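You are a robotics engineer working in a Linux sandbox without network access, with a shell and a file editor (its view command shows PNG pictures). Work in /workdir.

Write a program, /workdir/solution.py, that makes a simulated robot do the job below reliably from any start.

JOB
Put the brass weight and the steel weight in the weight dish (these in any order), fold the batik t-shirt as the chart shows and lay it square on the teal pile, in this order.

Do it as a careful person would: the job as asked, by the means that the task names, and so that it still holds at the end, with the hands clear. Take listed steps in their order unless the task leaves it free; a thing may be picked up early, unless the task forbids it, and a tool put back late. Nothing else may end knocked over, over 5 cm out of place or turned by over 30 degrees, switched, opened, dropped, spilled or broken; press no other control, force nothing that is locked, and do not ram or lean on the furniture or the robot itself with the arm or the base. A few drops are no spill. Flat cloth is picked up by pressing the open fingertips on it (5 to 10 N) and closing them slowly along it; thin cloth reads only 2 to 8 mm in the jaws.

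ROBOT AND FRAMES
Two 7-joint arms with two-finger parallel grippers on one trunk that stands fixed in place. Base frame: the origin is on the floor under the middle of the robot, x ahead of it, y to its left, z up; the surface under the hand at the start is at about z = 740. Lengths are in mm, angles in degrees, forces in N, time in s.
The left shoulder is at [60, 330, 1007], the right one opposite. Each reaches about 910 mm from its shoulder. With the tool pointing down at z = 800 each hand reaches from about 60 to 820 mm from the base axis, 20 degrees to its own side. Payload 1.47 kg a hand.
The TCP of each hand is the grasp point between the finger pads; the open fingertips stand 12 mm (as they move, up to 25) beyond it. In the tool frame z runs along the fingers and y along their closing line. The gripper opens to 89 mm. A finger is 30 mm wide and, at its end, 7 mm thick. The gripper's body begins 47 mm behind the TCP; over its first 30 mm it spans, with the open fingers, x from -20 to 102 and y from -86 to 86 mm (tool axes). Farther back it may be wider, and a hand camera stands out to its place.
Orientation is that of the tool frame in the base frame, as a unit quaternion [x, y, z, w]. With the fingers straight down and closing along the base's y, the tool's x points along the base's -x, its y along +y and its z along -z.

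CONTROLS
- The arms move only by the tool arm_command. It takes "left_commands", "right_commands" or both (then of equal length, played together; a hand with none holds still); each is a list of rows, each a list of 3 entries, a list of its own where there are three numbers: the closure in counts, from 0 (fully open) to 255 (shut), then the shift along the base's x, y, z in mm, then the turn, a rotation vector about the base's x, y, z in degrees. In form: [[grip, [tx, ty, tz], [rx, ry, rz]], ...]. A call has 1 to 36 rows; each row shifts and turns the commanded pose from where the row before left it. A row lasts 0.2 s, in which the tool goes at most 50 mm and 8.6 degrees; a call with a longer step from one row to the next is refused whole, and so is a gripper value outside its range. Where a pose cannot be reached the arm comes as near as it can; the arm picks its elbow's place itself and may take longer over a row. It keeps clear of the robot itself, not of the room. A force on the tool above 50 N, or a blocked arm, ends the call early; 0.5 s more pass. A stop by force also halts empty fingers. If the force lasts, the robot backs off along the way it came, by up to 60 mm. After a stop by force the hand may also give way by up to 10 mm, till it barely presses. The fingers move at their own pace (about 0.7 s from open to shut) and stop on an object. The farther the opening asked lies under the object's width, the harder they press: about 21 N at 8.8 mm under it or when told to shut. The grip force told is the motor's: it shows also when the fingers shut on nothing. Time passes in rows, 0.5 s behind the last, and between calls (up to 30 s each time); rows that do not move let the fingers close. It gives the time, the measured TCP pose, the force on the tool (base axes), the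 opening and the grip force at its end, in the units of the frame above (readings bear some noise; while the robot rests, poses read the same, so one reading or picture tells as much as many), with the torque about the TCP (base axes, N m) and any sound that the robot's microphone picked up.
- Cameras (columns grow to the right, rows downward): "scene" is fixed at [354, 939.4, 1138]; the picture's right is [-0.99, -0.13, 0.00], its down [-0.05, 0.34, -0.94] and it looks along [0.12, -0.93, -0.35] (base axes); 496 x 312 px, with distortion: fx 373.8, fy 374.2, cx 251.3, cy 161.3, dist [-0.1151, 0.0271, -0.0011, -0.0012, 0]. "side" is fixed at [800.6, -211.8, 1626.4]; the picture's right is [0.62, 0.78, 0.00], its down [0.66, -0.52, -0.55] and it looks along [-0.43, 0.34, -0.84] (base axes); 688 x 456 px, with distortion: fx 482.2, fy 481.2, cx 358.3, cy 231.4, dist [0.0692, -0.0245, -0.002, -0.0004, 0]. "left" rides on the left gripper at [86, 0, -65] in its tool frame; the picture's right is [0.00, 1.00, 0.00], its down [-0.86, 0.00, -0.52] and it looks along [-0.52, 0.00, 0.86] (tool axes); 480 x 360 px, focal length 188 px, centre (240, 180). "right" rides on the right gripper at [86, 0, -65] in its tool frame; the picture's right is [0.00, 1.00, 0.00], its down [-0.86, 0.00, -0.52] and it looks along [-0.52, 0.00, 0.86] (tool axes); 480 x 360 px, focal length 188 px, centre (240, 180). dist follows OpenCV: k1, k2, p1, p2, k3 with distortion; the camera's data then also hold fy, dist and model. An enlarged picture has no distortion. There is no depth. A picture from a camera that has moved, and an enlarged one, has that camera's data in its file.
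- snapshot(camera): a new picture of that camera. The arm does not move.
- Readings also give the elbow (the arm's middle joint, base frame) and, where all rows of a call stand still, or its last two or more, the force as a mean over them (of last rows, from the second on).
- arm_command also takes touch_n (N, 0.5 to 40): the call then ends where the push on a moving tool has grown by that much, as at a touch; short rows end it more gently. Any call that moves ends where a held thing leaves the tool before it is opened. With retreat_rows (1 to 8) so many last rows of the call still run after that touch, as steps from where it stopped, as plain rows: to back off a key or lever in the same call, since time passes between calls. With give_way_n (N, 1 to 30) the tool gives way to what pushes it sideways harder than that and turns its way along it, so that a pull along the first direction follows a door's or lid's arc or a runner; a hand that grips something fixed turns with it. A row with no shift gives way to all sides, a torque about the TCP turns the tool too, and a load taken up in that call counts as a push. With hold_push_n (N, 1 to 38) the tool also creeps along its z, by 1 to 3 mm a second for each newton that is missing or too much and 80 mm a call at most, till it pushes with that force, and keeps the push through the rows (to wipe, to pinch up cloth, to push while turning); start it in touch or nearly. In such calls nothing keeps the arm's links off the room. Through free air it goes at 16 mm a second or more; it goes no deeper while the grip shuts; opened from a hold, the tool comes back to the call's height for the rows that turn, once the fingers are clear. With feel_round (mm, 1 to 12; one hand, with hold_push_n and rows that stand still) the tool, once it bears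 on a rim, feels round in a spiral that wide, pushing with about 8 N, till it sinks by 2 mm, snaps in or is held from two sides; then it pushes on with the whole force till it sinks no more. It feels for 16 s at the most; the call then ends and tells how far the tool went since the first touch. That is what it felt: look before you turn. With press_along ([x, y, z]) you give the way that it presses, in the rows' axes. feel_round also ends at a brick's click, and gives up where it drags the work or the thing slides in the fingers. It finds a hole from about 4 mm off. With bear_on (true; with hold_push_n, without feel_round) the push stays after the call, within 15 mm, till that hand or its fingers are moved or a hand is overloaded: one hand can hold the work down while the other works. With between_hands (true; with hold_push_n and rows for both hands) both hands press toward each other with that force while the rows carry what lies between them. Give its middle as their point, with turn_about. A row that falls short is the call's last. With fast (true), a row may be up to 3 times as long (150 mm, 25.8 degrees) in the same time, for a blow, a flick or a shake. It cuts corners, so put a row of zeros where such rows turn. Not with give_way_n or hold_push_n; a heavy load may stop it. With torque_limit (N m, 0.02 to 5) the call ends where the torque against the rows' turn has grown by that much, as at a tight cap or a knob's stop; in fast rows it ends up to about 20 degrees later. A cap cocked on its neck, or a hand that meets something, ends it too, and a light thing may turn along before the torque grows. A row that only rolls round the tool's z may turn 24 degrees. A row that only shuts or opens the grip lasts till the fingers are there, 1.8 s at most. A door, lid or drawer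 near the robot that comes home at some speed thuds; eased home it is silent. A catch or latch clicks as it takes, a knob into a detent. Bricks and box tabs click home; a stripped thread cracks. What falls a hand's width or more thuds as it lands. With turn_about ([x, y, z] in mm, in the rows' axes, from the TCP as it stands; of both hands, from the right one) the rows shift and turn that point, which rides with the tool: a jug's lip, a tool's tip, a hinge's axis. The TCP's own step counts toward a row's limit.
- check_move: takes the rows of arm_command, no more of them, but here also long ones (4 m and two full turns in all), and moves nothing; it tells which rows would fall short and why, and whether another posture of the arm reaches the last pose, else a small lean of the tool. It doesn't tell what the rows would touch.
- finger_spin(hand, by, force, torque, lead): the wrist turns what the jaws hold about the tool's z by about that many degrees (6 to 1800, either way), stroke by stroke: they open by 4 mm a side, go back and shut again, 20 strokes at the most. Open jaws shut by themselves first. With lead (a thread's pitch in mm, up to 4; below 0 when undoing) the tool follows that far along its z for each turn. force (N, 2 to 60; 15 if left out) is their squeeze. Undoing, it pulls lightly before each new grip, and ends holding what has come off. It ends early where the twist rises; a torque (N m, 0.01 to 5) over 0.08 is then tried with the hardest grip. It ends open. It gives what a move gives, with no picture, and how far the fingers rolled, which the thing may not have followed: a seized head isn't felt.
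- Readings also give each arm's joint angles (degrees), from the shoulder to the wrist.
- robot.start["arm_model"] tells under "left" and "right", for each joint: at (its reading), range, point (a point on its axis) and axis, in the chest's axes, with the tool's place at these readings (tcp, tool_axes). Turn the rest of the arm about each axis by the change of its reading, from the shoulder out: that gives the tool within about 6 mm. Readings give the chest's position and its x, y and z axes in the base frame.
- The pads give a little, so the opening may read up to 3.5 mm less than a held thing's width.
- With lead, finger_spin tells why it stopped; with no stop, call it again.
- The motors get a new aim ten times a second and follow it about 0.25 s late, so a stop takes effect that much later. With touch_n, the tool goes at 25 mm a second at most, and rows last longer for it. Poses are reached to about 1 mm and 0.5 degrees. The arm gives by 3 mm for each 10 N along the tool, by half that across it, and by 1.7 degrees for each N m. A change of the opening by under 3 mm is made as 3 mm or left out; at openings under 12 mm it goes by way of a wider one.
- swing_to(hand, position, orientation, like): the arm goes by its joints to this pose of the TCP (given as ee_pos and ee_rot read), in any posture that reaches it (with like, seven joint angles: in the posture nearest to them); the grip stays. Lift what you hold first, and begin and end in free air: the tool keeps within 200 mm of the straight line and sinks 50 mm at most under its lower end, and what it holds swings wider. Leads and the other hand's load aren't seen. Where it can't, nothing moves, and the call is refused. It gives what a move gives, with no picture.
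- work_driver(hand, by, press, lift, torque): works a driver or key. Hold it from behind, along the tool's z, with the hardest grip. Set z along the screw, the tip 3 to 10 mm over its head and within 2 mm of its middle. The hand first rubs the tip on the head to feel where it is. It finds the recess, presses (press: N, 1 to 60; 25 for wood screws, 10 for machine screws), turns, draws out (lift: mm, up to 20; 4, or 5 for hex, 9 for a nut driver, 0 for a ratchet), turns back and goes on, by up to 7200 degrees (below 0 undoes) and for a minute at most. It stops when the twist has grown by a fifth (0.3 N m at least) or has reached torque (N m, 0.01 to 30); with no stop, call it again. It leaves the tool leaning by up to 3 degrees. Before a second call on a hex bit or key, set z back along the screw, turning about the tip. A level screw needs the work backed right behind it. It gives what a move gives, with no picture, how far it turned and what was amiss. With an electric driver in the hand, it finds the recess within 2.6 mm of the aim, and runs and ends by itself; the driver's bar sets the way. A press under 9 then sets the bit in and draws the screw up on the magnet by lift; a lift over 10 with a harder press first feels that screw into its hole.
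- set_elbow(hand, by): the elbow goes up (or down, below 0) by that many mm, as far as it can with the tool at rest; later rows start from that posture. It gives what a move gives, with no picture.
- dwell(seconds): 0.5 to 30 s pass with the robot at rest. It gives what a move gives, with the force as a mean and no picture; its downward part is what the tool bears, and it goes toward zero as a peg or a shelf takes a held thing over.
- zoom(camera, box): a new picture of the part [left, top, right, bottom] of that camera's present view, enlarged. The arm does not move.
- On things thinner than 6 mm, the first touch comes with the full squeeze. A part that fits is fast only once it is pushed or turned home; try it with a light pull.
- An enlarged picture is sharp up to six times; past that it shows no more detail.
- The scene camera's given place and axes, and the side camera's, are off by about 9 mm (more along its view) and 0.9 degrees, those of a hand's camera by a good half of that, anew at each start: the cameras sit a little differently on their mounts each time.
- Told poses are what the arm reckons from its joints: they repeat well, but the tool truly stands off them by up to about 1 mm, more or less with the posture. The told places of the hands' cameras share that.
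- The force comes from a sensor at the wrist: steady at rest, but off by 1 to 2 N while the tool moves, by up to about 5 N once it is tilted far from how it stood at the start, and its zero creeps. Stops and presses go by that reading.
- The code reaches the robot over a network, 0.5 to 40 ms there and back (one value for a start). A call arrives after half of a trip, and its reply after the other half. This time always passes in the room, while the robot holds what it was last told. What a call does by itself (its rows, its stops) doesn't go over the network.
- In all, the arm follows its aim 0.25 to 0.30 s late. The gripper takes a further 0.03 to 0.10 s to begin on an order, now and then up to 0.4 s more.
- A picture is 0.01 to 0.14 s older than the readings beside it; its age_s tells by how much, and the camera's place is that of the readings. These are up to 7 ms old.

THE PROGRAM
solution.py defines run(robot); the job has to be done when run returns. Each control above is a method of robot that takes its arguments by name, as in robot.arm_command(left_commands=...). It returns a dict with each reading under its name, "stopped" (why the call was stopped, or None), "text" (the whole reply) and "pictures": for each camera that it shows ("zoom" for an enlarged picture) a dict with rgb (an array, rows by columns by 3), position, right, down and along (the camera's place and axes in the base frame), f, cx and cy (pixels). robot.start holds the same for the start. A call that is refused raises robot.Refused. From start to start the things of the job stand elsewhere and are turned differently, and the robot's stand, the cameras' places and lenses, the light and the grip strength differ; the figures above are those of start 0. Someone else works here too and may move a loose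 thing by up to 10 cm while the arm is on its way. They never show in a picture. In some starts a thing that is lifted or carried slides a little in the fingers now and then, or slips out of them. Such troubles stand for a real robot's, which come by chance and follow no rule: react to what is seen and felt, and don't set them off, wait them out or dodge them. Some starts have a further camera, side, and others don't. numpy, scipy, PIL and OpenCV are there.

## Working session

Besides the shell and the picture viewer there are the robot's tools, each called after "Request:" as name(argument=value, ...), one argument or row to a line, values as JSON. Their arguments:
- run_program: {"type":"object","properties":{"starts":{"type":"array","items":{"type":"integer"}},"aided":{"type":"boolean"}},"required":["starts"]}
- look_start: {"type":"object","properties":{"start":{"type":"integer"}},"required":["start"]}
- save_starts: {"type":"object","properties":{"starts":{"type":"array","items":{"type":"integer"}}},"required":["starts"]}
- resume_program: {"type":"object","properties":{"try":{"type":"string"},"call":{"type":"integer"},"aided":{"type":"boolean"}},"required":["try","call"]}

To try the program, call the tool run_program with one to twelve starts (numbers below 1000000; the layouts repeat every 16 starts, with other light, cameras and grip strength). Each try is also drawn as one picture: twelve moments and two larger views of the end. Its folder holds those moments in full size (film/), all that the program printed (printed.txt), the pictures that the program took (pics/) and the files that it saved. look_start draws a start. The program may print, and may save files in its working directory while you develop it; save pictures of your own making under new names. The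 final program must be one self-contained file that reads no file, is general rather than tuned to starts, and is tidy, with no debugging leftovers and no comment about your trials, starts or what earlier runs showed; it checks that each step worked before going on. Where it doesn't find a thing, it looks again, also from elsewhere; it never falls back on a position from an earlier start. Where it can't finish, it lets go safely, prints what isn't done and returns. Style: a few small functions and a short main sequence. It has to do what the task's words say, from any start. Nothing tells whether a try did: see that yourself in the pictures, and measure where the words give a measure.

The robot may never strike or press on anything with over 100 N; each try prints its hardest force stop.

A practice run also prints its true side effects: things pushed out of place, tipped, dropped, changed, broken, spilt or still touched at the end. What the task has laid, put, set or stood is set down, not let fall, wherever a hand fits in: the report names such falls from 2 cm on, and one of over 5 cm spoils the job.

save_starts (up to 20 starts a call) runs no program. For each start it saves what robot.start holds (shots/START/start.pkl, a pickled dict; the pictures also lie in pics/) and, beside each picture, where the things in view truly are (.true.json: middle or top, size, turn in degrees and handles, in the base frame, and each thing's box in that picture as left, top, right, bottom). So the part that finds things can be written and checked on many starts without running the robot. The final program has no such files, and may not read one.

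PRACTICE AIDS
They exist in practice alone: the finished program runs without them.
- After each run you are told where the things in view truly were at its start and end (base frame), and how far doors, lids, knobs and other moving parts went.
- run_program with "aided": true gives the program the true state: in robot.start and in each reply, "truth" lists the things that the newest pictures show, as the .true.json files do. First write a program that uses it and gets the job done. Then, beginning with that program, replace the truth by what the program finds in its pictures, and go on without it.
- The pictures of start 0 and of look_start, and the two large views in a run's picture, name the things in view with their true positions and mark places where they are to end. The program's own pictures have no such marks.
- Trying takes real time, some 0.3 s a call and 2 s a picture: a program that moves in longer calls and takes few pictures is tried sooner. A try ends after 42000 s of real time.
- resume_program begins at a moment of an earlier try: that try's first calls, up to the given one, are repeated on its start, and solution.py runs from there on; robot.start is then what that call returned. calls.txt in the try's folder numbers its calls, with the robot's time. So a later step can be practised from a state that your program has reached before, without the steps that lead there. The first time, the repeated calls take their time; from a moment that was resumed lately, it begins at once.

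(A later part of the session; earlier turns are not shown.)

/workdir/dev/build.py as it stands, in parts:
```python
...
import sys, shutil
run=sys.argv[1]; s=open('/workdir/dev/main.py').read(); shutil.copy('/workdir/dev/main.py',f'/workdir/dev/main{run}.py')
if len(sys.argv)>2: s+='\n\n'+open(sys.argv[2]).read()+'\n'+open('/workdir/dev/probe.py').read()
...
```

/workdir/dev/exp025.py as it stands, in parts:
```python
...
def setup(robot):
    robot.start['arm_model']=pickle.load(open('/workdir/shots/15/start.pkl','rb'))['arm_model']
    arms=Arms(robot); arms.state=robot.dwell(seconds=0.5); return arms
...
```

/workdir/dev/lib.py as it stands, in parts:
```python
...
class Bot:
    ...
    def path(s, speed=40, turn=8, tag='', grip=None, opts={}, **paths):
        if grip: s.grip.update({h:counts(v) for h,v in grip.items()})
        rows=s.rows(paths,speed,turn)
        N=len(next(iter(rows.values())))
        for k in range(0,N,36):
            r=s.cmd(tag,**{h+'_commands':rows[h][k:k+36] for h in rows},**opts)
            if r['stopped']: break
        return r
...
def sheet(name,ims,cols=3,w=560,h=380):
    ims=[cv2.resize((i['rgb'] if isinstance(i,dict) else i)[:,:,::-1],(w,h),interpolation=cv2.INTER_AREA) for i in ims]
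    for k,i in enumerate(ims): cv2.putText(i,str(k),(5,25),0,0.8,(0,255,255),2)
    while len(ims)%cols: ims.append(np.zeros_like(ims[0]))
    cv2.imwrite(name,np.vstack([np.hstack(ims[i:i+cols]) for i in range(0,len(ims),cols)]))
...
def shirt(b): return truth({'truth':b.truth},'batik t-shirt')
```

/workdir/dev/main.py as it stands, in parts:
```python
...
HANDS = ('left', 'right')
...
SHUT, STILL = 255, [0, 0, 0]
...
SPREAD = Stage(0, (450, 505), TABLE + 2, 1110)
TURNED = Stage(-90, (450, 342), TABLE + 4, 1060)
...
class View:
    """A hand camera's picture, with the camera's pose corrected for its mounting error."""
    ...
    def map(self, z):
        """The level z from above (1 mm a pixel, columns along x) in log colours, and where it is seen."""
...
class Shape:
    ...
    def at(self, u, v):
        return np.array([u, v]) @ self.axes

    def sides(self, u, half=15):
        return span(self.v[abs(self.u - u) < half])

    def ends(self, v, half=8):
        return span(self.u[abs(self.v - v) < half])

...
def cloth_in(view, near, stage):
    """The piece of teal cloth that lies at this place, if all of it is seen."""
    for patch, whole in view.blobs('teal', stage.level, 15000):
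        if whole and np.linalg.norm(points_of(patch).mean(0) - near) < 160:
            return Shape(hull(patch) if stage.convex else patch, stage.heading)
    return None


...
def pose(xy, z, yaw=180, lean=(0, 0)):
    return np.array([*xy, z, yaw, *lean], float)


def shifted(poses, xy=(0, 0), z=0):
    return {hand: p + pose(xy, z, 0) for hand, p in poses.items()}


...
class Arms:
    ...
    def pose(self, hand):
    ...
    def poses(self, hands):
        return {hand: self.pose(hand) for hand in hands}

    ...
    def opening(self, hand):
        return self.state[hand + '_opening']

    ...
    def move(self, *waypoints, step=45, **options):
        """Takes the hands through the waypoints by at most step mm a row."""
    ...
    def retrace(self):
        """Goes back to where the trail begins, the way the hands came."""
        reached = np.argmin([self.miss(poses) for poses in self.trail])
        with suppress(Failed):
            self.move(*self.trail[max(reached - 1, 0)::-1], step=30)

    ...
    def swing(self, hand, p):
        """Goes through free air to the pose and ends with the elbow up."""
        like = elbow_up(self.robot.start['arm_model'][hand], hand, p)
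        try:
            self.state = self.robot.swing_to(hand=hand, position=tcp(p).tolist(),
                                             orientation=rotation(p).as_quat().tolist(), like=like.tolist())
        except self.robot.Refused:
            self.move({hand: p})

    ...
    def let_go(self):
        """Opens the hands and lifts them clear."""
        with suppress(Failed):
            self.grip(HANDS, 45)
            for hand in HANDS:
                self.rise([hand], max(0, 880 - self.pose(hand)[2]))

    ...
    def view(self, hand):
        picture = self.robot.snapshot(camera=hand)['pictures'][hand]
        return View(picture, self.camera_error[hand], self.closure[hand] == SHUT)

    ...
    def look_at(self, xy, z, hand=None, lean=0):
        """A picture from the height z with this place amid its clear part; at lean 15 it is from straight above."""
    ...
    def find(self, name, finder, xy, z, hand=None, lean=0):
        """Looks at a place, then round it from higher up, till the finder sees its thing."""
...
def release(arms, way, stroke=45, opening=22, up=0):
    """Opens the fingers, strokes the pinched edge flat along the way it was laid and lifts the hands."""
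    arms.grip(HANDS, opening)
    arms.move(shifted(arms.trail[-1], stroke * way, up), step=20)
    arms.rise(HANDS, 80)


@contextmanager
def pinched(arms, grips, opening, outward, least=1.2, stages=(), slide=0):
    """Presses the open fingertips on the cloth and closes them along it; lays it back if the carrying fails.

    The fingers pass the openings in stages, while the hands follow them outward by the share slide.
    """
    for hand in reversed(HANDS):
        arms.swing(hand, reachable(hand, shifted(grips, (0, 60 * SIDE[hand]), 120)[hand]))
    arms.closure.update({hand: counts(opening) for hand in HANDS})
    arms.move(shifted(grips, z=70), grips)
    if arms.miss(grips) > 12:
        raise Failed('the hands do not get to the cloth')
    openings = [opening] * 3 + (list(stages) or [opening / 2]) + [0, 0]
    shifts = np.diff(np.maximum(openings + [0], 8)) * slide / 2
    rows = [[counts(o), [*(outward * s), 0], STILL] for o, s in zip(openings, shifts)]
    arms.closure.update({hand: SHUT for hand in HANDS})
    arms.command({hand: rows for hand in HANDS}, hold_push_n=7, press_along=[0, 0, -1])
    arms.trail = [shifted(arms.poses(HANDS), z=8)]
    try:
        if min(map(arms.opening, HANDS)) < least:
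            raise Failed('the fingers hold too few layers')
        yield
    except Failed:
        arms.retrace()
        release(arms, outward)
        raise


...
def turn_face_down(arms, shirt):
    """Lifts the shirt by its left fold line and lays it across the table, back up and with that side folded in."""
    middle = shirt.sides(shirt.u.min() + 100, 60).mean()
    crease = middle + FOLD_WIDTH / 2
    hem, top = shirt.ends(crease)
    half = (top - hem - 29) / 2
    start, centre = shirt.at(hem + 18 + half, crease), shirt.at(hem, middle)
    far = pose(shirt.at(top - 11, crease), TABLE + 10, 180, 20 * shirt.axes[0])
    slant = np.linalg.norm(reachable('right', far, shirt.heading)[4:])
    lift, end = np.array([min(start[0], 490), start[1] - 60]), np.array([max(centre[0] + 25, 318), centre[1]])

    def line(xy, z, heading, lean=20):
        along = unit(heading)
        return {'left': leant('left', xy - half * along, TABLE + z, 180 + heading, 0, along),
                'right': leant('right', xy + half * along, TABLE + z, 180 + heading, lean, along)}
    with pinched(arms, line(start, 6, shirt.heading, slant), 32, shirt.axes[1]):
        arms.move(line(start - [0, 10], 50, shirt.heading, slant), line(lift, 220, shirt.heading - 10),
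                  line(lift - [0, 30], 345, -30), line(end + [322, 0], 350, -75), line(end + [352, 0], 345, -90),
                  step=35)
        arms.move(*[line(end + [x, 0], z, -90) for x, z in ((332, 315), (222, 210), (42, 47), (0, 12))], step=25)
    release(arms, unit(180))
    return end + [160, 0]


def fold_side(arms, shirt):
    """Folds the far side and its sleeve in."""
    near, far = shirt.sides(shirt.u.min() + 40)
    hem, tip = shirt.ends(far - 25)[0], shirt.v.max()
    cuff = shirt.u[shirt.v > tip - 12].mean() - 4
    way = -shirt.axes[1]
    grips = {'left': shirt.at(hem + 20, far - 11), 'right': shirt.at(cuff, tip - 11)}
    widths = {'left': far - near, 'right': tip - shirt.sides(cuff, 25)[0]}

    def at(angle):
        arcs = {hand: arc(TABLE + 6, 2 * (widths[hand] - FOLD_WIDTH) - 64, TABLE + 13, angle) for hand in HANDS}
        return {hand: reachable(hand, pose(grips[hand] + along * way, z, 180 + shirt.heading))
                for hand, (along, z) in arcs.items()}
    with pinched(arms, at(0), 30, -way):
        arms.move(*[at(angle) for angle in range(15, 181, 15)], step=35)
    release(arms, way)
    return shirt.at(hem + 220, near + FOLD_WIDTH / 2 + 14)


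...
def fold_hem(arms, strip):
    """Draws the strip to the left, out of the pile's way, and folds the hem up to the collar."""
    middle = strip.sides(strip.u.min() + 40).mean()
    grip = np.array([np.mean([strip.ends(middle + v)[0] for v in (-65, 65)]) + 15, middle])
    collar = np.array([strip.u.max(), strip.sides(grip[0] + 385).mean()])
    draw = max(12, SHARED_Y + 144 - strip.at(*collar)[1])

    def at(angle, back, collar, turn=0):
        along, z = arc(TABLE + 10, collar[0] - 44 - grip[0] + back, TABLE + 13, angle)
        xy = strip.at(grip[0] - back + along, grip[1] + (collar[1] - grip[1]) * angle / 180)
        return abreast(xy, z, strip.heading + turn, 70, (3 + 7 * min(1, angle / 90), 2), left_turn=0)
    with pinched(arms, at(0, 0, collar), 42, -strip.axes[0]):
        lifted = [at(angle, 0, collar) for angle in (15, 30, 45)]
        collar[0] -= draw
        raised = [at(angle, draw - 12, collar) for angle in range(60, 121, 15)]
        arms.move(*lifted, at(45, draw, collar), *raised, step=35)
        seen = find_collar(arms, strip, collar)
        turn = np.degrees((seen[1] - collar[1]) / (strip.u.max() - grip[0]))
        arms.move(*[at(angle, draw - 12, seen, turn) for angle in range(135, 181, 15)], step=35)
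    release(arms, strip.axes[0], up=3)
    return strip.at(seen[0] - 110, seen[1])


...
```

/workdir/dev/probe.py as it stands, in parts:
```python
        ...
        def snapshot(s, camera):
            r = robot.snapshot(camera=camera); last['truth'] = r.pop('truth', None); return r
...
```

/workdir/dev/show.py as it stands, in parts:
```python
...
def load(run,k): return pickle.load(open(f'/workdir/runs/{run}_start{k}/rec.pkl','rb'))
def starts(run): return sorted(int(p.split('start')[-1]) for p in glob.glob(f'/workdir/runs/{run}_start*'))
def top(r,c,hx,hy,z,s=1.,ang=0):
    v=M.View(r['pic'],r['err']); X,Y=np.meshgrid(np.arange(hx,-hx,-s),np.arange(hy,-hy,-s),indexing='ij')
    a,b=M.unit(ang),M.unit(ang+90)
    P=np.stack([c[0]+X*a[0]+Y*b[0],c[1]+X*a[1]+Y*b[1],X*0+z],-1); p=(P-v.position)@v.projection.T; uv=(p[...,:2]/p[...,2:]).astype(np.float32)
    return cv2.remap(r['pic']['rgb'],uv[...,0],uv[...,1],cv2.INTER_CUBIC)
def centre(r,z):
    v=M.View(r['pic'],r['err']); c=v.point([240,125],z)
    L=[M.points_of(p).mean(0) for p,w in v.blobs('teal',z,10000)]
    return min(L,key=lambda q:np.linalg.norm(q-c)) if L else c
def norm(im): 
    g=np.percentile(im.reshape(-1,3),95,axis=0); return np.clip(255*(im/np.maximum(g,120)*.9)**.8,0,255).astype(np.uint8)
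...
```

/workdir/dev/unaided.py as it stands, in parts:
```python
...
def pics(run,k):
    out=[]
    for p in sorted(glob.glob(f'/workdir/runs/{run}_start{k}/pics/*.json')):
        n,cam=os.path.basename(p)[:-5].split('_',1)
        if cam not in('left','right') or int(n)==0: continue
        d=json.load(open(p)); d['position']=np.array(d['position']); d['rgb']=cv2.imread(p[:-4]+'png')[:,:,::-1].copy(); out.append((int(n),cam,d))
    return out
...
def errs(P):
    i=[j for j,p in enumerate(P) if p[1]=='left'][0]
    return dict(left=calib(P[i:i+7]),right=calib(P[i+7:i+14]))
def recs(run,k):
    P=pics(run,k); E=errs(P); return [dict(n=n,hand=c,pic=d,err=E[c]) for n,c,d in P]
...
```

View /tmp/z.png

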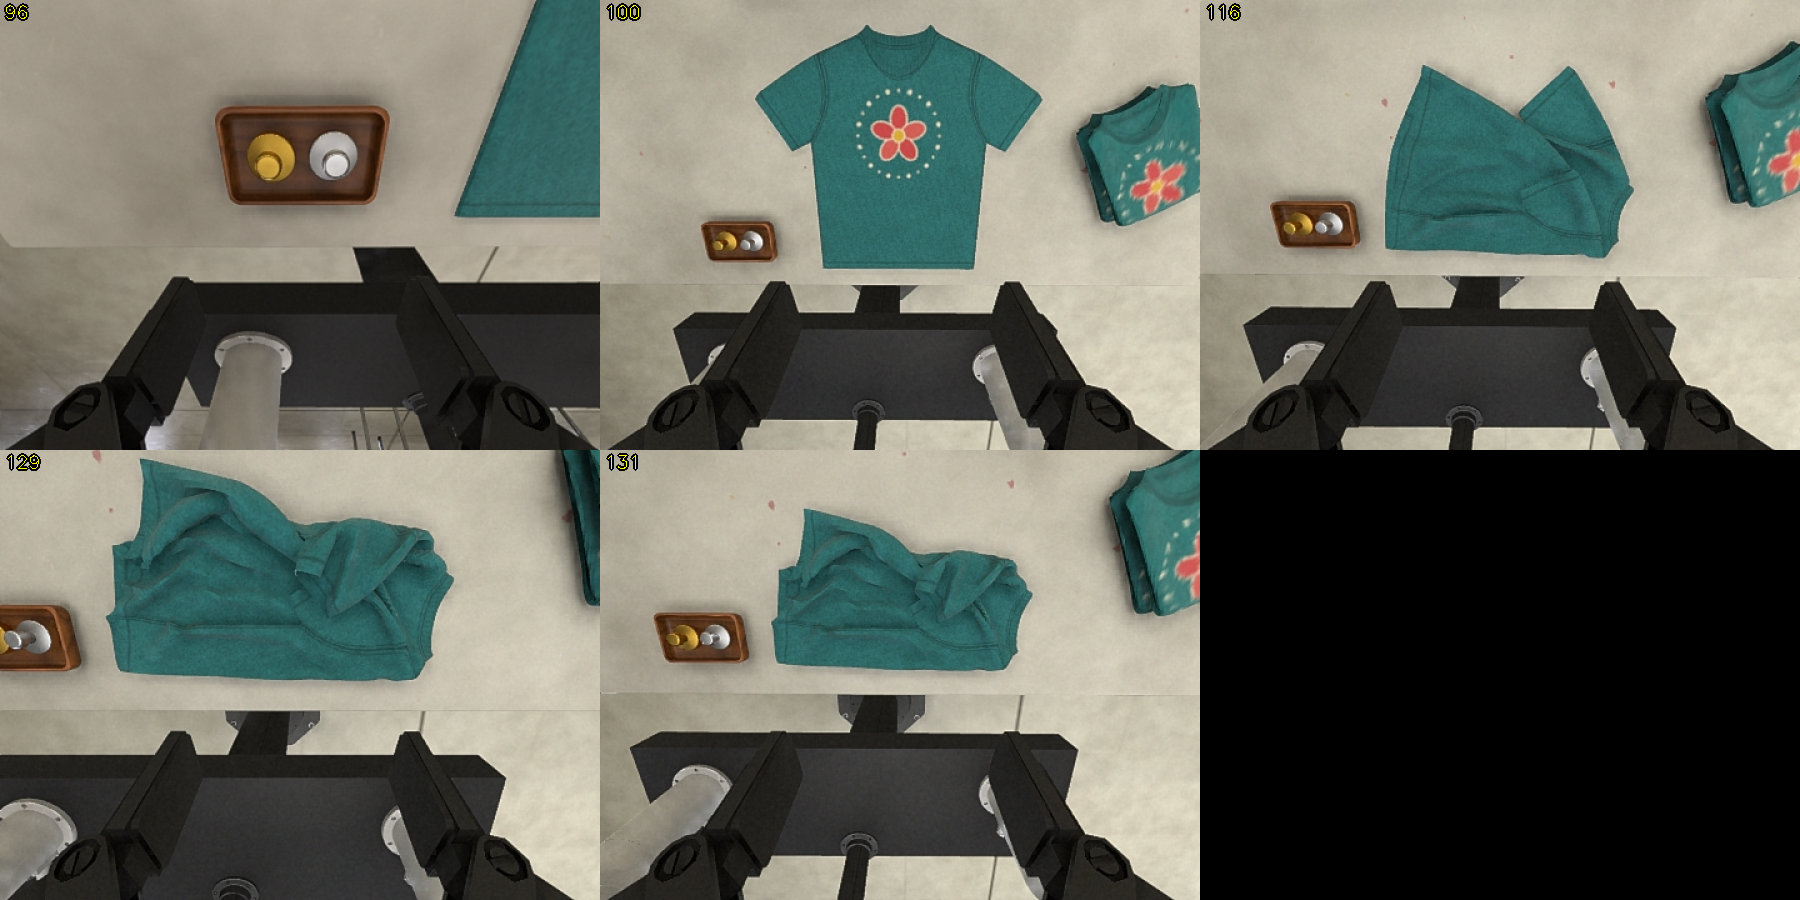

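View /workdir/runs/030_start349/film.png

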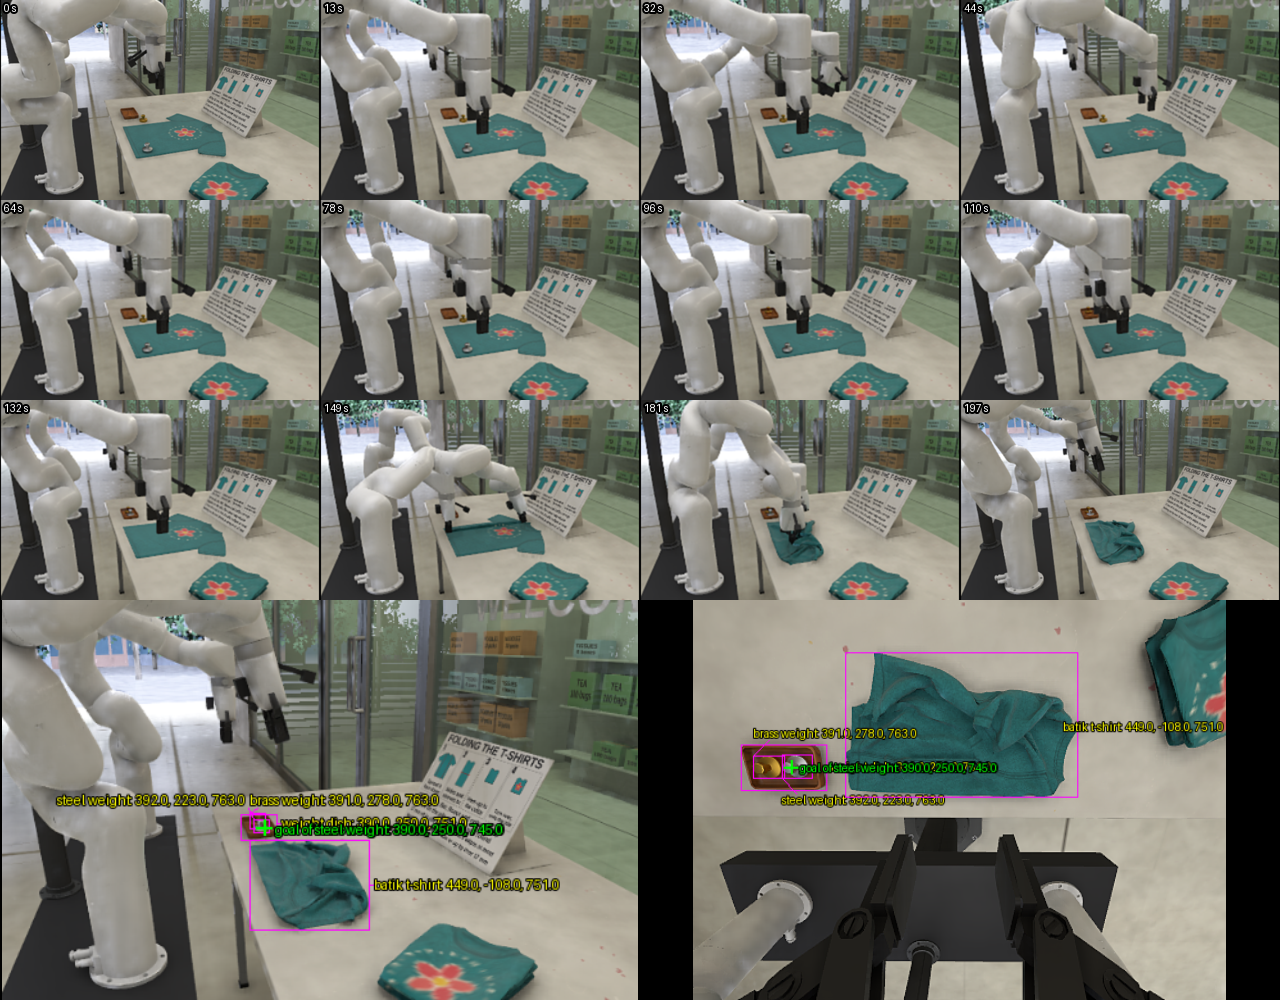

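View /tmp/c.png

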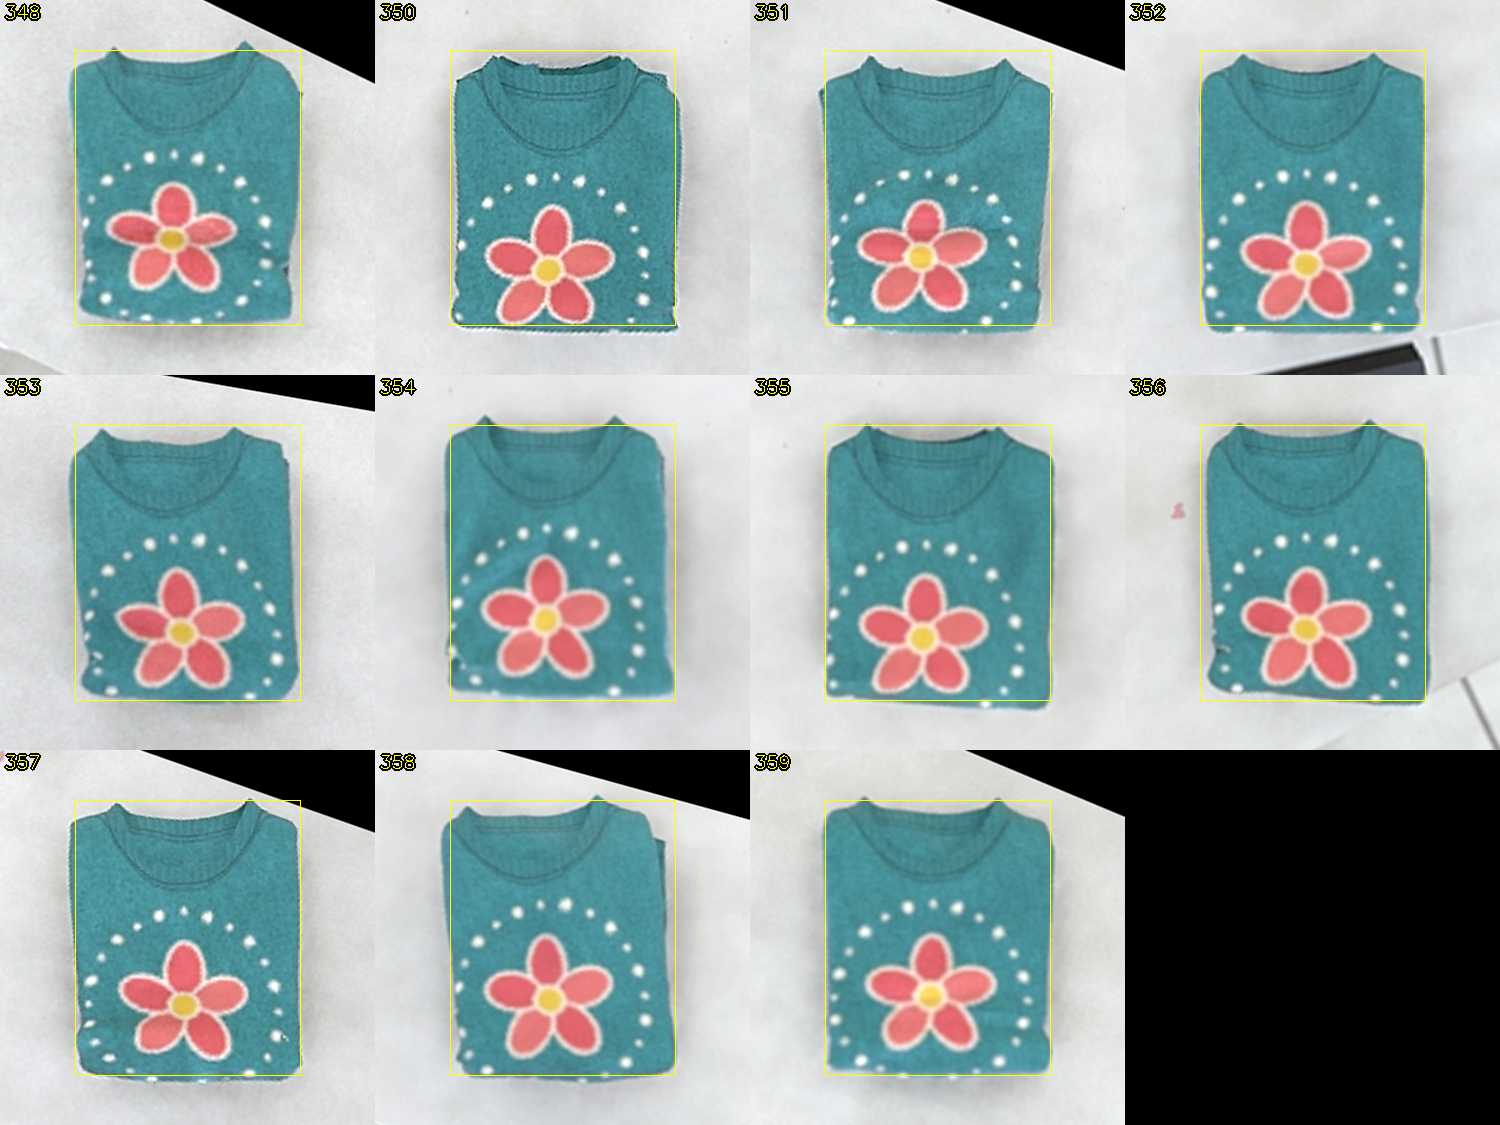

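```bash
cd /workdir; python - <<'E'
import sys; sys.path.insert(0,'dev')
from unaided import *
ims=[];lab=[]
for run in('030','024'):
  for k in starts(run):
    C=[l.split() for l in open(f'runs/{run}_start{k}/calls.txt')]; t=[float(c[1]) for c in C]; s=''.join('S' if c[3]=='snapshot' else 'w' if c[3]=='swing_to' else 'a' for c in C)
    i=s.find('Swwaaaaaaawa'); 
    R=recs(run,k); j=s[:i+1].count('S')-1
    a=M.cloth_in(M.View(R[j]['pic'],R[j]['err']),centre(R[j],742),M.SPREAD); r=R[j+1]; c=centre(r,744); b=M.cloth_in(M.View(r['pic'],r['err']),c,M.TURNED)
    print(k,k%16,'dur',np.diff(t[i:i+10]).round(1).tolist(),'turned',b.size,'%.1f'%b.heading,'hem w',np.ptp(b.sides(b.u.min()+40)).round())
    if run=='030': ims.append(norm(top(r,c,220,270,744,1.3,0))); lab.append(k)
sheet('/tmp/z.png',ims,lab,4)
E
```

```text
348 12 dur [3.1, 3.0, 1.5, 7.0, 6.5, 5.0, 0.9, 1.3, 1.7] turned [446. 337.] -90.0 hem w 242.0
349 13 dur [3.0, 2.4, 1.5, 7.2, 5.8, 5.7, 1.0, 1.2, 1.7] turned [451. 320.] -92.2 hem w 223.0
350 14 dur [3.1, 3.1, 1.5, 6.9, 5.8, 4.9, 1.0, 1.3, 1.7] turned [451. 343.] -90.0 hem w 244.0
351 15 dur [2.5, 2.6, 2.1, 7.0, 6.5, 5.7, 0.9, 1.1, 1.6] turned [449. 340.] -89.8 hem w 244.0
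352 0 dur [3.2, 2.3, 2.2, 2.7, 6.1, 5.8, 0.9, 1.1, 1.6] turned [448. 346.] -88.0 hem w 253.0
353 1 dur [2.3, 3.0, 2.2, 6.9, 5.8, 5.2, 1.7, 1.2, 1.7] turned [449. 347.] -89.5 hem w 254.0
354 2 dur [2.5, 3.3, 2.2, 3.0, 6.6, 5.0, 0.9, 1.2, 1.6] turned [447. 341.] -89.8 hem w 244.0
355 3 dur [3.2, 3.0, 2.1, 7.0, 5.8, 5.0, 1.7, 1.2, 1.6] turned [448. 339.] -90.0 hem w 243.0
356 4 dur [3.0, 3.3, 1.6, 6.9, 6.1, 5.0, 1.0, 1.1, 1.8] turned [448. 342.] -89.2 hem w 245.0
357 5 dur [3.1, 3.0, 2.2, 11.3, 6.6, 4.9, 1.0, 1.1, 1.6] turned [452. 343.] -89.5 hem w 246.0
358 6 dur [2.9, 2.8, 1.5, 2.7, 6.4, 4.8, 1.7, 1.2, 1.5] turned [450. 341.] -88.8 hem w 251.0
359 7 dur [2.4, 2.1, 1.4, 6.9, 5.7, 5.0, 0.9, 1.2, 1.6] turned [448. 344.] -89.5 hem w 245.0
336 0 dur [3.0, 2.1, 1.5, 2.7, 5.9, 5.8, 1.1, 1.9, 1.5] turned [451. 346.] -89.8 hem w 258.0
337 1 dur [2.8, 3.0, 2.1, 6.9, 6.7, 5.1, 0.9, 1.3, 1.7] turned [450. 342.] -89.0 hem w 251.0
338 2 dur [2.2, 2.5, 1.6, 7.1, 5.8, 5.0, 1.0, 1.2, 1.7] turned [450. 339.] -89.8 hem w 243.0
339 3 dur [2.5, 2.8, 2.2, 6.9, 6.5, 5.8, 0.9, 1.2, 1.5] turned [449. 339.] -90.2 hem w 257.0
340 4 dur [2.3, 2.6, 1.5, 7.0, 5.9, 5.0, 1.0, 1.1, 1.6] turned [448. 343.] -90.2 hem w 255.0
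341 5 dur [3.0, 2.3, 1.4, 6.9, 6.1, 5.0, 1.3, 1.2, 1.6] turned [446. 341.] -90.5 hem w 254.0
342 6 dur [2.1, 2.1, 2.2, 7.2, 7.0, 4.8, 1.0, 1.2, 1.6] turned [446. 339.] -89.8 hem w 242.0
343 7 dur [2.3, 2.2, 2.1, 7.4, 6.4, 5.1, 1.0, 1.1, 1.6] turned [449. 345.] -88.8 hem w 254.0
344 8 dur [3.0, 2.2, 1.5, 7.0, 6.3, 5.8, 1.0, 1.2, 1.7] turned [448. 347.] -90.0 hem w 249.0
345 9 dur [2.1, 2.3, 1.5, 2.3, 5.7, 5.0, 1.0, 1.1, 1.6] turned [451. 346.] -89.2 hem w 246.0
346 10 dur [2.9, 2.1, 1.4, 7.2, 6.5, 5.0, 0.9, 1.1, 1.6] turned [451. 347.] -90.0 hem w 252.0
347 11 dur [2.4, 2.3, 2.2, 6.9, 5.8, 5.1, 1.0, 1.2, 2.4] turned [450. 346.] -89.0 hem w 245.0
```

View /tmp/z.png

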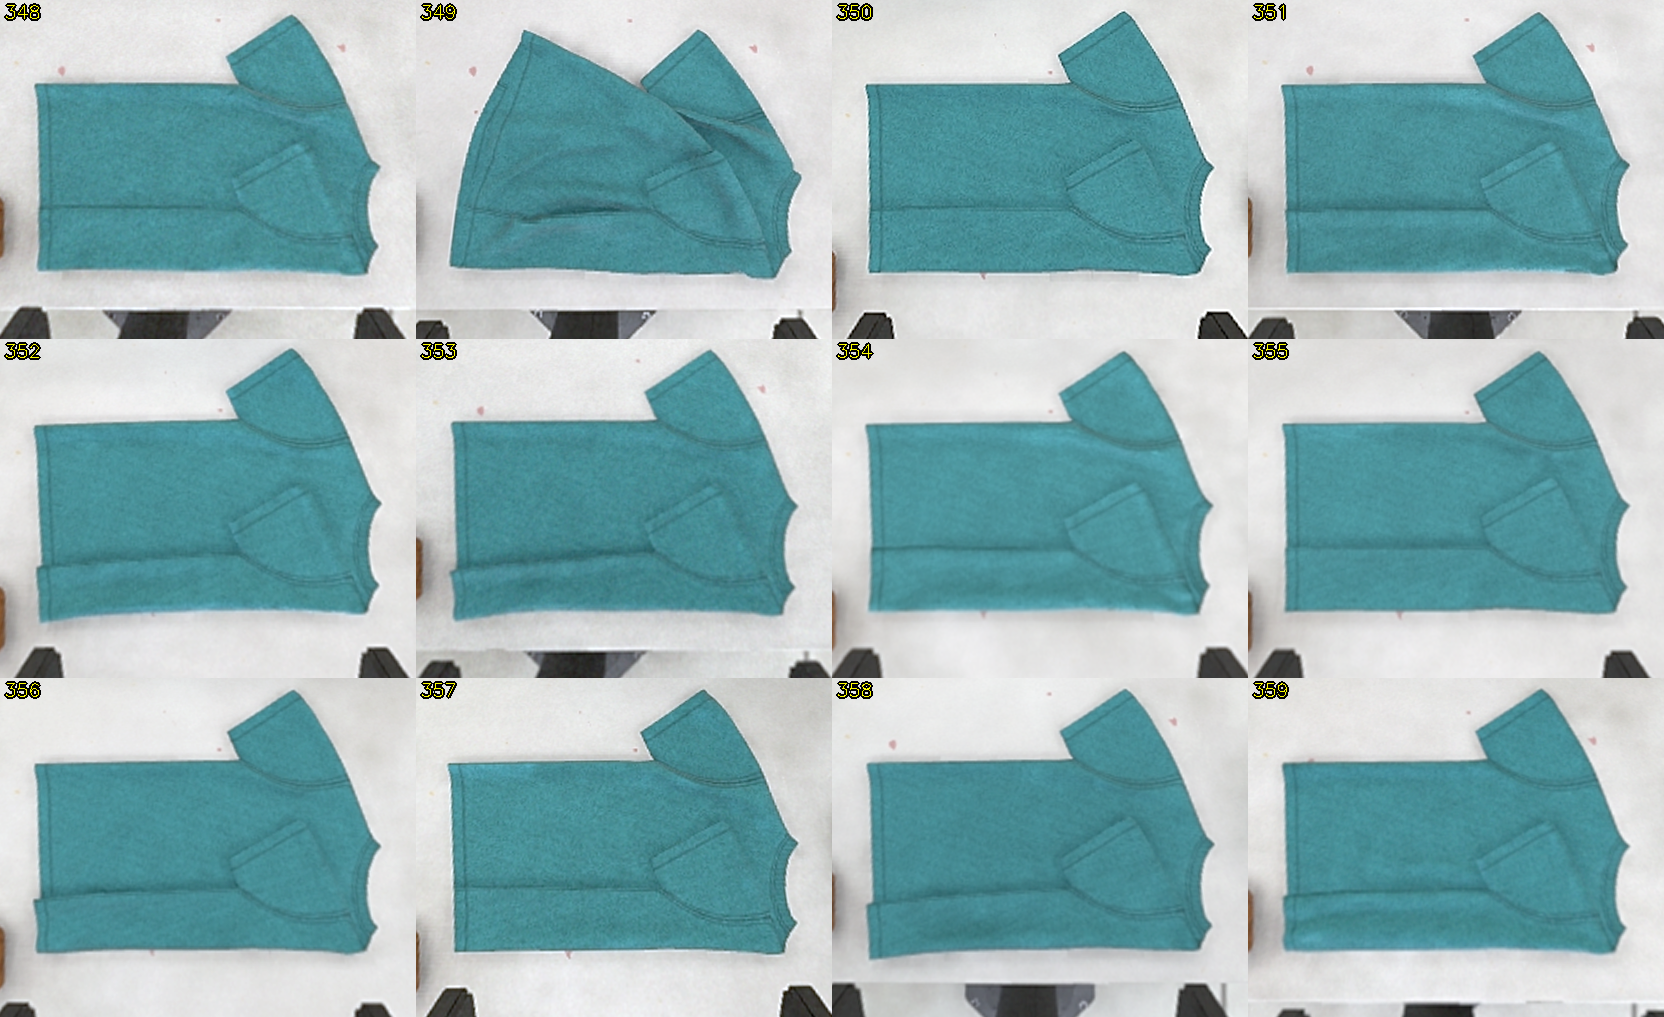

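```bash
cd /workdir; python - <<'E'
import re,glob
for step in('turn_face_down','fold_side','fold_hem'):
  print(step)
  for run in('021','022','023'):
    out=[]
    for p in sorted(glob.glob(f'/workdir/runs/{run}_start*/log.txt')):
        L=[l for l in open(p) if l.startswith('[') and step in l.split(']')[0]]
        i=[j for j,l in enumerate(L) if 'pinched]' in l][-1]
        out.append(p.split('start')[1][:3]+':'+'>'.join('/'.join(re.findall(r'o=(\S+)',l)) for l in L[i:i+(3 if step=='turn_face_down' else 1)]))
    print('  '.join(out))
E
cat > solution.py <<'E'
import sys; sys.path.insert(0,'/workdir/dev')
from exp025 import *
def run(robot):
    arms=setup(robot); print({k:arms.state[k] for k in('left_opening','right_opening','left_ee_pos','right_ee_pos','left_force','right_force')})
    for h in HANDS: cv2.imwrite(f'p_{h}.png',robot.snapshot(camera=h)['pictures'][h]['rgb'][:,:,::-1])
    for dz in (44,60):
        arms.closure.update({h:SHUT for h in HANDS}); arms.move(shifted(arms.poses(HANDS),z=dz),step=35)
        print(dz,arms.opening('left'),arms.opening('right'))
    for h in HANDS: cv2.imwrite(f'q_{h}.png',robot.snapshot(camera=h)['pictures'][h]['rgb'][:,:,::-1])
E
```

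```text
turn_face_down
300:4.7/4.7>3.9/4.3>3.9/4.3  301:4.9/6.1>4.6/3.0>4.6/3.0  302:3.9/3.3>3.6/3.3>3.6/3.3  303:3.9/3.2>3.7/3.2>3.7/3.2  304:5.5/4.4>4.8/4.0>4.8/4.0  305:5.1/2.9>4.8/2.9>4.8/2.9  306:5.3/3.6>4.8/3.6>4.3/3.6  307:4.1/3.2>3.6/2.8>3.6/2.8  308:4.1/4.3>3.5/4.1>3.5/4.1  309:4.0/5.2>3.6/3.2>3.6/3.2  310:3.5/3.2>3.2/2.7>3.2/2.7  311:5.7/4.7>4.7/4.4>4.7/4.4
312:4.3/2.7>3.5/2.7>3.5/2.7  313:5.6/6.5>3.6/3.2>3.6/3.2  314:5.5/4.4>4.8/4.0>4.8/4.0  315:4.1/2.9>3.1/2.9>3.1/2.9  316:6.3/3.1>4.0/3.1>4.0/3.1  317:4.1/3.2>3.6/2.7>3.6/2.7  318:4.8/4.3>4.3/3.6>4.3/3.6  319:4.4/3.6>4.0/3.2>4.0/3.2  320:4.0/2.8>3.6/2.8>3.6/2.8  321:5.2/4.4>4.4/4.4>4.4/4.4  322:5.2/4.4>4.8/3.2>4.8/3.2  323:4.8/4.4>4.0/4.4>4.4/4.4
324:5.6/3.8>3.5/3.5>3.5/3.5  325:4.0/3.3>3.6/3.3>3.6/3.3  326:6.5/5.7>3.9/2.3>3.6/2.3  327:4.0/3.2>4.0/2.8>4.0/2.8  328:4.0/2.9>4.0/2.9>3.6/2.9  329:4.8/5.2>4.0/3.2>4.0/3.2  330:4.9/4.2>4.2/3.4>4.2/3.4  331:5.1/4.9>4.3/4.1>4.3/4.3  332:5.2/4.8>3.5/4.5>3.5/4.5  333:4.8/3.2>4.4/3.2>4.4/3.2  334:5.2/4.3>3.2/4.0>3.2/4.0  335:4.0/3.2>3.6/2.9>3.6/2.9
fold_side
300:5.9/2.0  301:5.3/1.9  302:3.9/2.1  303:3.2/2.1  304:7.3/2.0  305:6.4/1.9  306:2.4/1.9  307:6.4/2.0  308:5.7/1.9  309:5.6/2.4  310:6.5/1.9  311:3.9/2.1
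312:2.4/1.9  313:3.2/2.0  314:6.4/2.0  315:4.8/2.9  316:6.1/2.1  317:5.3/2.0  318:5.5/1.9  319:6.4/2.0  320:6.0/2.0  321:6.0/2.0  322:2.3/2.0  323:5.3/2.0
324:2.4/2.1  325:5.6/2.0  326:7.3/2.3  327:6.4/2.0  328:6.5/2.1  329:4.8/2.0  330:4.9/1.9  331:4.1/1.9  332:2.5/2.0  333:4.4/2.1  334:5.6/2.0  335:4.7/2.5
fold_hem
300:4.7/3.9  301:4.6/6.1  302:3.3/3.6  303:4.4/3.2  304:6.8/5.3  305:3.5/4.0  306:6.0/4.8  307:6.4/7.6  308:4.9/3.5  309:5.2/4.4  310:5.9/4.9  311:4.4/6.5
312:4.3/3.5  313:4.9/3.6  314:5.9/5.5  315:5.5/4.8  316:6.1/4.8  317:4.1/4.1  318:4.1/6.5  319:6.0/3.6  320:4.0/6.8  321:4.0/6.4  322:4.0/3.2  323:3.5/4.0
324:4.5/4.5  325:5.9/5.3  326:6.8/3.9  327:4.8/5.2  328:7.6/6.5  329:3.5/6.5  330:2.7/4.6  331:4.3/3.5  332:4.5/3.5  333:3.7/4.8  334:4.3/5.2  335:4.0/4.0
```

Request:
resume_program(
  try="030_start349",
  call=84,
  aided=true,
)

```text
start 349: the program ran to its end; ended at 154 s after 7 calls; force stops 0; side effects: batik tee is still touched; picture: runs/031_start349/film.png
truly, at the start (base frame, mm): brass weight middle [446.0, 135.0, 758.0], turned -84.0 degrees; weight dish top [390.0, 250.0, 745.0], turned -90.0 degrees; steel weight middle [381.0, -200.0, 760.0], turned -81.0 degrees; batik t-shirt middle [556.0, -80.0, 742.0], its own corners (two of the hem, then the upper outer ends) [[325.0, 87.0, 742.0], [325.0, -246.0, 743.0], [671.0, -332.0, 743.0], [671.0, 173.0, 743.0]], the middle of its top edge [759.0, -80.0, 742.0], 100% lying open; weight dish middle [390.0, 250.0, 751.0], turned -90.0 degrees
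truly, at the end (base frame, mm): brass weight middle [391.0, 278.0, 763.0], turned -83.0 degrees; weight dish top [390.0, 250.0, 745.0], turned -90.0 degrees; steel weight middle [392.0, 223.0, 763.0], turned -81.0 degrees; batik t-shirt middle [562.0, -58.0, 767.0], its own corners (two of the hem, then the upper outer ends) [[333.0, -5.0, 775.0], [330.0, -185.0, 742.0], [679.0, -278.0, 744.0], [678.0, 100.0, 741.0]], the middle of its top edge [759.0, -34.0, 775.0], 74% lying open; folding chart middle [925.0, -11.0, 873.0], turned -87.0 degrees; weight dish middle [390.0, 250.0, 751.0], turned -90.0 degrees
{'left_opening': 2.2, 'right_opening': 5.2, 'left_ee_pos': [341.5, 7.8, 767.4], 'right_ee_pos': [735.7, 9.3, 770.5], 'left_force': [0.7, -0.1, 6.7], 'right_force': [-0.6, 0.3, 6.8]}
44 1.9 3.7
60 1.9 3.7
```

```bash
cd /workdir; python - <<'E'
import cv2,numpy as np
d='/workdir/runs/031_start349/'
ims=[cv2.imread(d+n) for n in('p_left.png','q_left.png')]+[cv2.imread(d+'film.png')[600:,:640]]
cv2.imwrite('/tmp/z.png',np.hstack([cv2.resize(i,(int(i.shape[1]*420/i.shape[0]),420)) for i in ims]))
import sys; sys.path.insert(0,'dev')
from unaided import *
for run,k in (('030',349),('030',348),('030',351)):
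    C=[l.split() for l in open(f'runs/{run}_start{k}/calls.txt')]; s=''.join('S' if c[3]=='snapshot' else 'w' if c[3]=='swing_to' else 'a' for c in C)
    i=s.find('Swwaaaaaaawa'); R=recs(run,k); j=s[:i+1].count('S')-1
    a=M.cloth_in(M.View(R[j]['pic'],R[j]['err']),centre(R[j],742),M.SPREAD); mid=a.sides(a.u.min()+100,60).mean(); hem,tp=a.ends(mid+88); print(k,a.heading,a.at(hem,mid+88).round(1),a.at(tp,mid+88).round(1))
E
grep -h 'turn_face_down/pinched\]' runs/02[123]_start*/log.txt | awk 'NR%4==0' | cut -c1-190 | head -8
```

```text
349 0.0 [322.   8.] [754.   8.]
348 0.0 [324. -42.] [752. -42.]
351 0.0 [322. 106.] [752. 106.]
[turn_face_down/pinched] t=146 real=983  | l [342.9 -41.1 742.6 180.1   0.3  -0.3] Fz7.2 o=4.7 | r [744.5 -40.6 747.1 180.3  20.4  -0.2] Fz7.5 o=4.7
[turn_face_down/pinched] t=147 real=942  | l [343.6   7.7 742.7 180.    0.   -0.6] Fz7.0 o=4.9 | r [743.3   9.  747.4 179.8  20.6   0.4] Fz7.4 o=6.1
[turn_face_down/pinched] t=138 real=725  | l [243.7  61.  742.3 179.7   0.    0. ] Fz6.5 o=3.9 | r [645.8  63.6 747.4 180.   20.2   0.1] Fz7.4 o=3.3
[turn_face_down/pinched] t=142 real=717  | l [343.  109.2 742.5 180.1   0.3  -0.3] Fz9.1 o=3.9 | r [743.6 111.8 748.9 180.   31.6   0.5] Fz6.3 o=3.2
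[turn_face_down/pinched] t=147 real=939  | l [241.7 109.4 742.4 179.9   0.2  -0.3] Fz6.3 o=5.5 | r [643.1 111.9 746.8 179.8  20.2   0.5] Fz6.8 o=4.4
[turn_face_down/pinched] t=148 real=958  | l [344.3 -40.2 742.3 180.    0.5  -0.6] Fz7.0 o=5.1 | r [742.8 -37.9 747.6 180.   20.5   0.2] Fz7.5 o=2.9
[turn_face_down/pinched] t=142 real=960  | l [244.8 -41.1 742.1 180.2  -0.1  -0.2] Fz6.7 o=5.3 | r [642.9 -37.9 747.2 180.2  20.3   0. ] Fz7.1 o=3.6
[turn_face_down/pinched] t=143 real=797  | l [242.1 111.  742.1 180.    0.3  -0.1] Fz6.9 o=4.1 | r [644.1 113.9 746.8 180.1  19.9   0. ] Fz8.1 o=3.2
```

View /tmp/z.png

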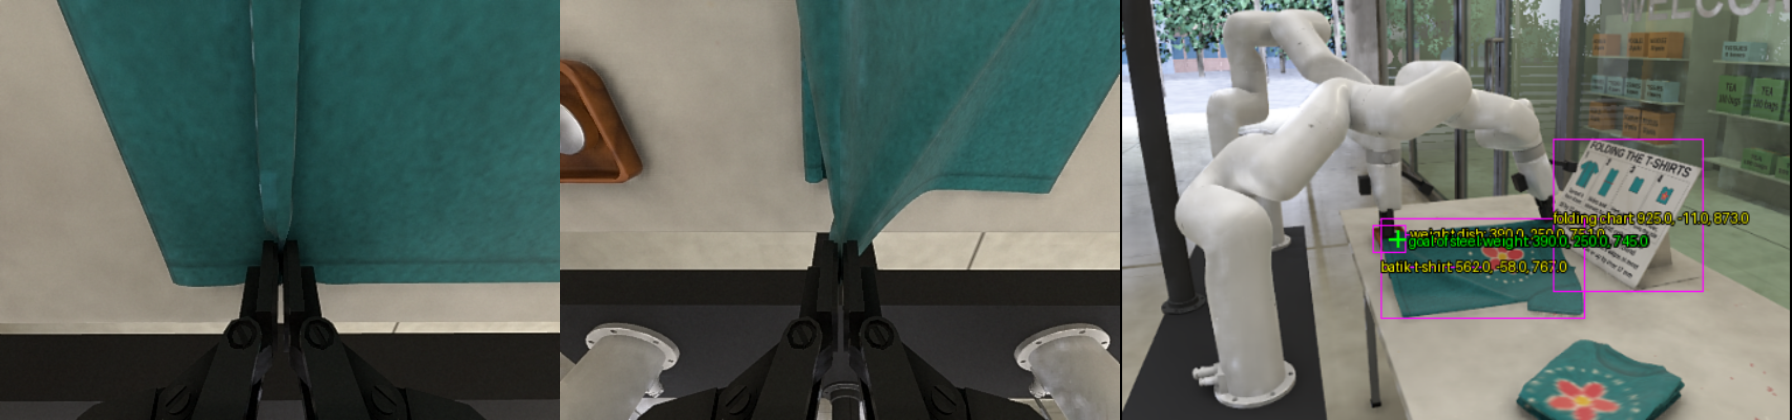

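```bash
cd /workdir; python - <<'E'
import sys; sys.path.insert(0,'dev')
from unaided import *
pickle.dump(errs(pics('030',349)),open('/workdir/dev/err349.pkl','wb'))
rows=[]
for run in('030','024'):
  for k in starts(run):
    if k==349: continue
    C=[l.split() for l in open(f'runs/{run}_start{k}/calls.txt')]; s=''.join('S' if c[3]=='snapshot' else 'w' if c[3]=='swing_to' else 'a' for c in C)
    i=s.find('Swwaaaaaaawa'); R=recs(run,k); j=s[:i+1].count('S')-1
    f=lambda r,st:M.cloth_in(M.View(r['pic'],r['err']),centre(r,st.level),st).size
    rows.append(np.r_[f(R[j],M.SPREAD),f(R[j+1],M.TURNED),f(R[j+2],M.STRIP),f(R[j+5],M.PACKET)])
rows=np.array(rows); print(rows.min(0),rows.max(0),np.median(rows,0),sep='\n')
E
python - <<'E'
s=open('/workdir/dev/main.py').read()
def rep(a,b):
    global s
    assert s.count(a)==1,(s.count(a),a)
    s=s.replace(a,b)
rep("def pinched(arms, grips, opening, outward, least=1.2, stages=(), slide=0):","def pinched(arms, grips, opening, outward, least, stages=(), slide=0):")
rep('''    The fingers pass the openings in stages, while the hands follow them outward by the share slide.
''','''    The fingers pass the openings in stages, while the hands follow them outward by the share slide.
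    With all the layers in them, the jaws read least or more (for both hands, or left and right).
''')
rep("if min(map(arms.opening, HANDS)) < least:","if np.less([arms.opening(hand) for hand in HANDS], least).any():")
rep("32, shirt.axes[1]):","32, shirt.axes[1], least=(3, 2.5)):")
rep("at(0), 30, -way):","at(0), 30, -way, least=1.4):")
rep("42, -strip.axes[0]):","42, -strip.axes[0], least=2.4):")
open('/workdir/dev/main.py','w').write(s)
E
cat > solution.py <<'E'
import sys; sys.path.insert(0,'/workdir/dev')
from exp025 import *
import show
def shot(arms,near,stage,name):
    v=arms.look_at(near,stage.eye,'right',15); c=cloth_in(v,near,stage); print(name,c.size,c.heading,c.middle.round(),c.sides(c.u.min()+100,60).round(),c.sides(c.u.min()+30).round())
    cv2.imwrite(name+'.png',show.norm(show.top(dict(pic=v.picture,err=arms.camera_error['right']),c.middle,260,280,743,1.))[:,:,::-1]); return c
def run(robot):
    arms=setup(robot); arms.camera_error=pickle.load(open('/workdir/dev/err349.pkl','rb')); arms.closure.update({h:SHUT for h in HANDS})
    cmd=arms.command
    def logged(rows,**o):
        cmd(rows,**o)
        if 'hold_push_n' in o: print('pinch',arms.opening('left'),arms.opening('right'),arms.pose('left').round(),arms.pose('right').round())
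    arms.command=logged
    arms.trail=[shifted(arms.poses(HANDS),z=8)]; arms.retrace(); release(arms,np.array([0,1.])); arms.let_go()
    c=shot(arms,np.array([550,-80]),SPREAD,'a')
    p=turn_face_down(arms,c); shot(arms,p,TURNED,'b')
E
```

```text
[446. 514. 446. 337. 441. 180. 217. 178.]
[451. 520. 452. 347. 451. 189. 228. 195.]
[449. 517. 449. 343. 448. 184. 221. 185.]
```

Request:
resume_program(
  try="030_start349",
  call=84,
  aided=true,
)

```text
start 349: the program ran to its end; ended at 198 s after 23 calls; force stops 0; side effects: none; picture: runs/032_start349/film.png
truly, at the start (base frame, mm): brass weight middle [446.0, 135.0, 758.0], turned -84.0 degrees; weight dish top [390.0, 250.0, 745.0], turned -90.0 degrees; steel weight middle [381.0, -200.0, 760.0], turned -81.0 degrees; batik t-shirt middle [556.0, -80.0, 742.0], its own corners (two of the hem, then the upper outer ends) [[325.0, 87.0, 742.0], [325.0, -246.0, 743.0], [671.0, -332.0, 743.0], [671.0, 173.0, 743.0]], the middle of its top edge [759.0, -80.0, 742.0], 100% lying open; weight dish middle [390.0, 250.0, 751.0], turned -90.0 degrees
truly, at the end (base frame, mm): brass weight middle [391.0, 278.0, 763.0], turned -83.0 degrees; weight dish top [390.0, 250.0, 745.0], turned -90.0 degrees; steel weight middle [392.0, 223.0, 763.0], turned -81.0 degrees; batik t-shirt middle [447.0, -87.0, 744.0], its own corners (two of the hem, then the upper outer ends) [[414.0, 144.0, 756.0], [564.0, 143.0, 742.0], [647.0, -199.0, 742.0], [494.0, -210.0, 749.0]], the middle of its top edge [413.0, -285.0, 742.0], 74% lying open; weight dish middle [390.0, 250.0, 751.0], turned -90.0 degrees
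a [448.97058726 497.17305954] 0.5 [541. -66.] [-229.   80.] [-230.   82.]
pinch 5.2 3.3 [346.  16. 743. 181.   0.  -0.] [746.  22. 747. 181.  21.   0.]
b [447.55534129 329.49874862] -90.5 [464. -68.] [329. 575.] [327. 574.]
```

```bash
cd /workdir; python - <<'E'
import cv2,numpy as np
d='/workdir/runs/032_start349/'
cv2.imwrite('/tmp/z.png',np.hstack([cv2.imread(d+n) for n in('a.png','b.png')]))
E
```

```text
(no output)
```

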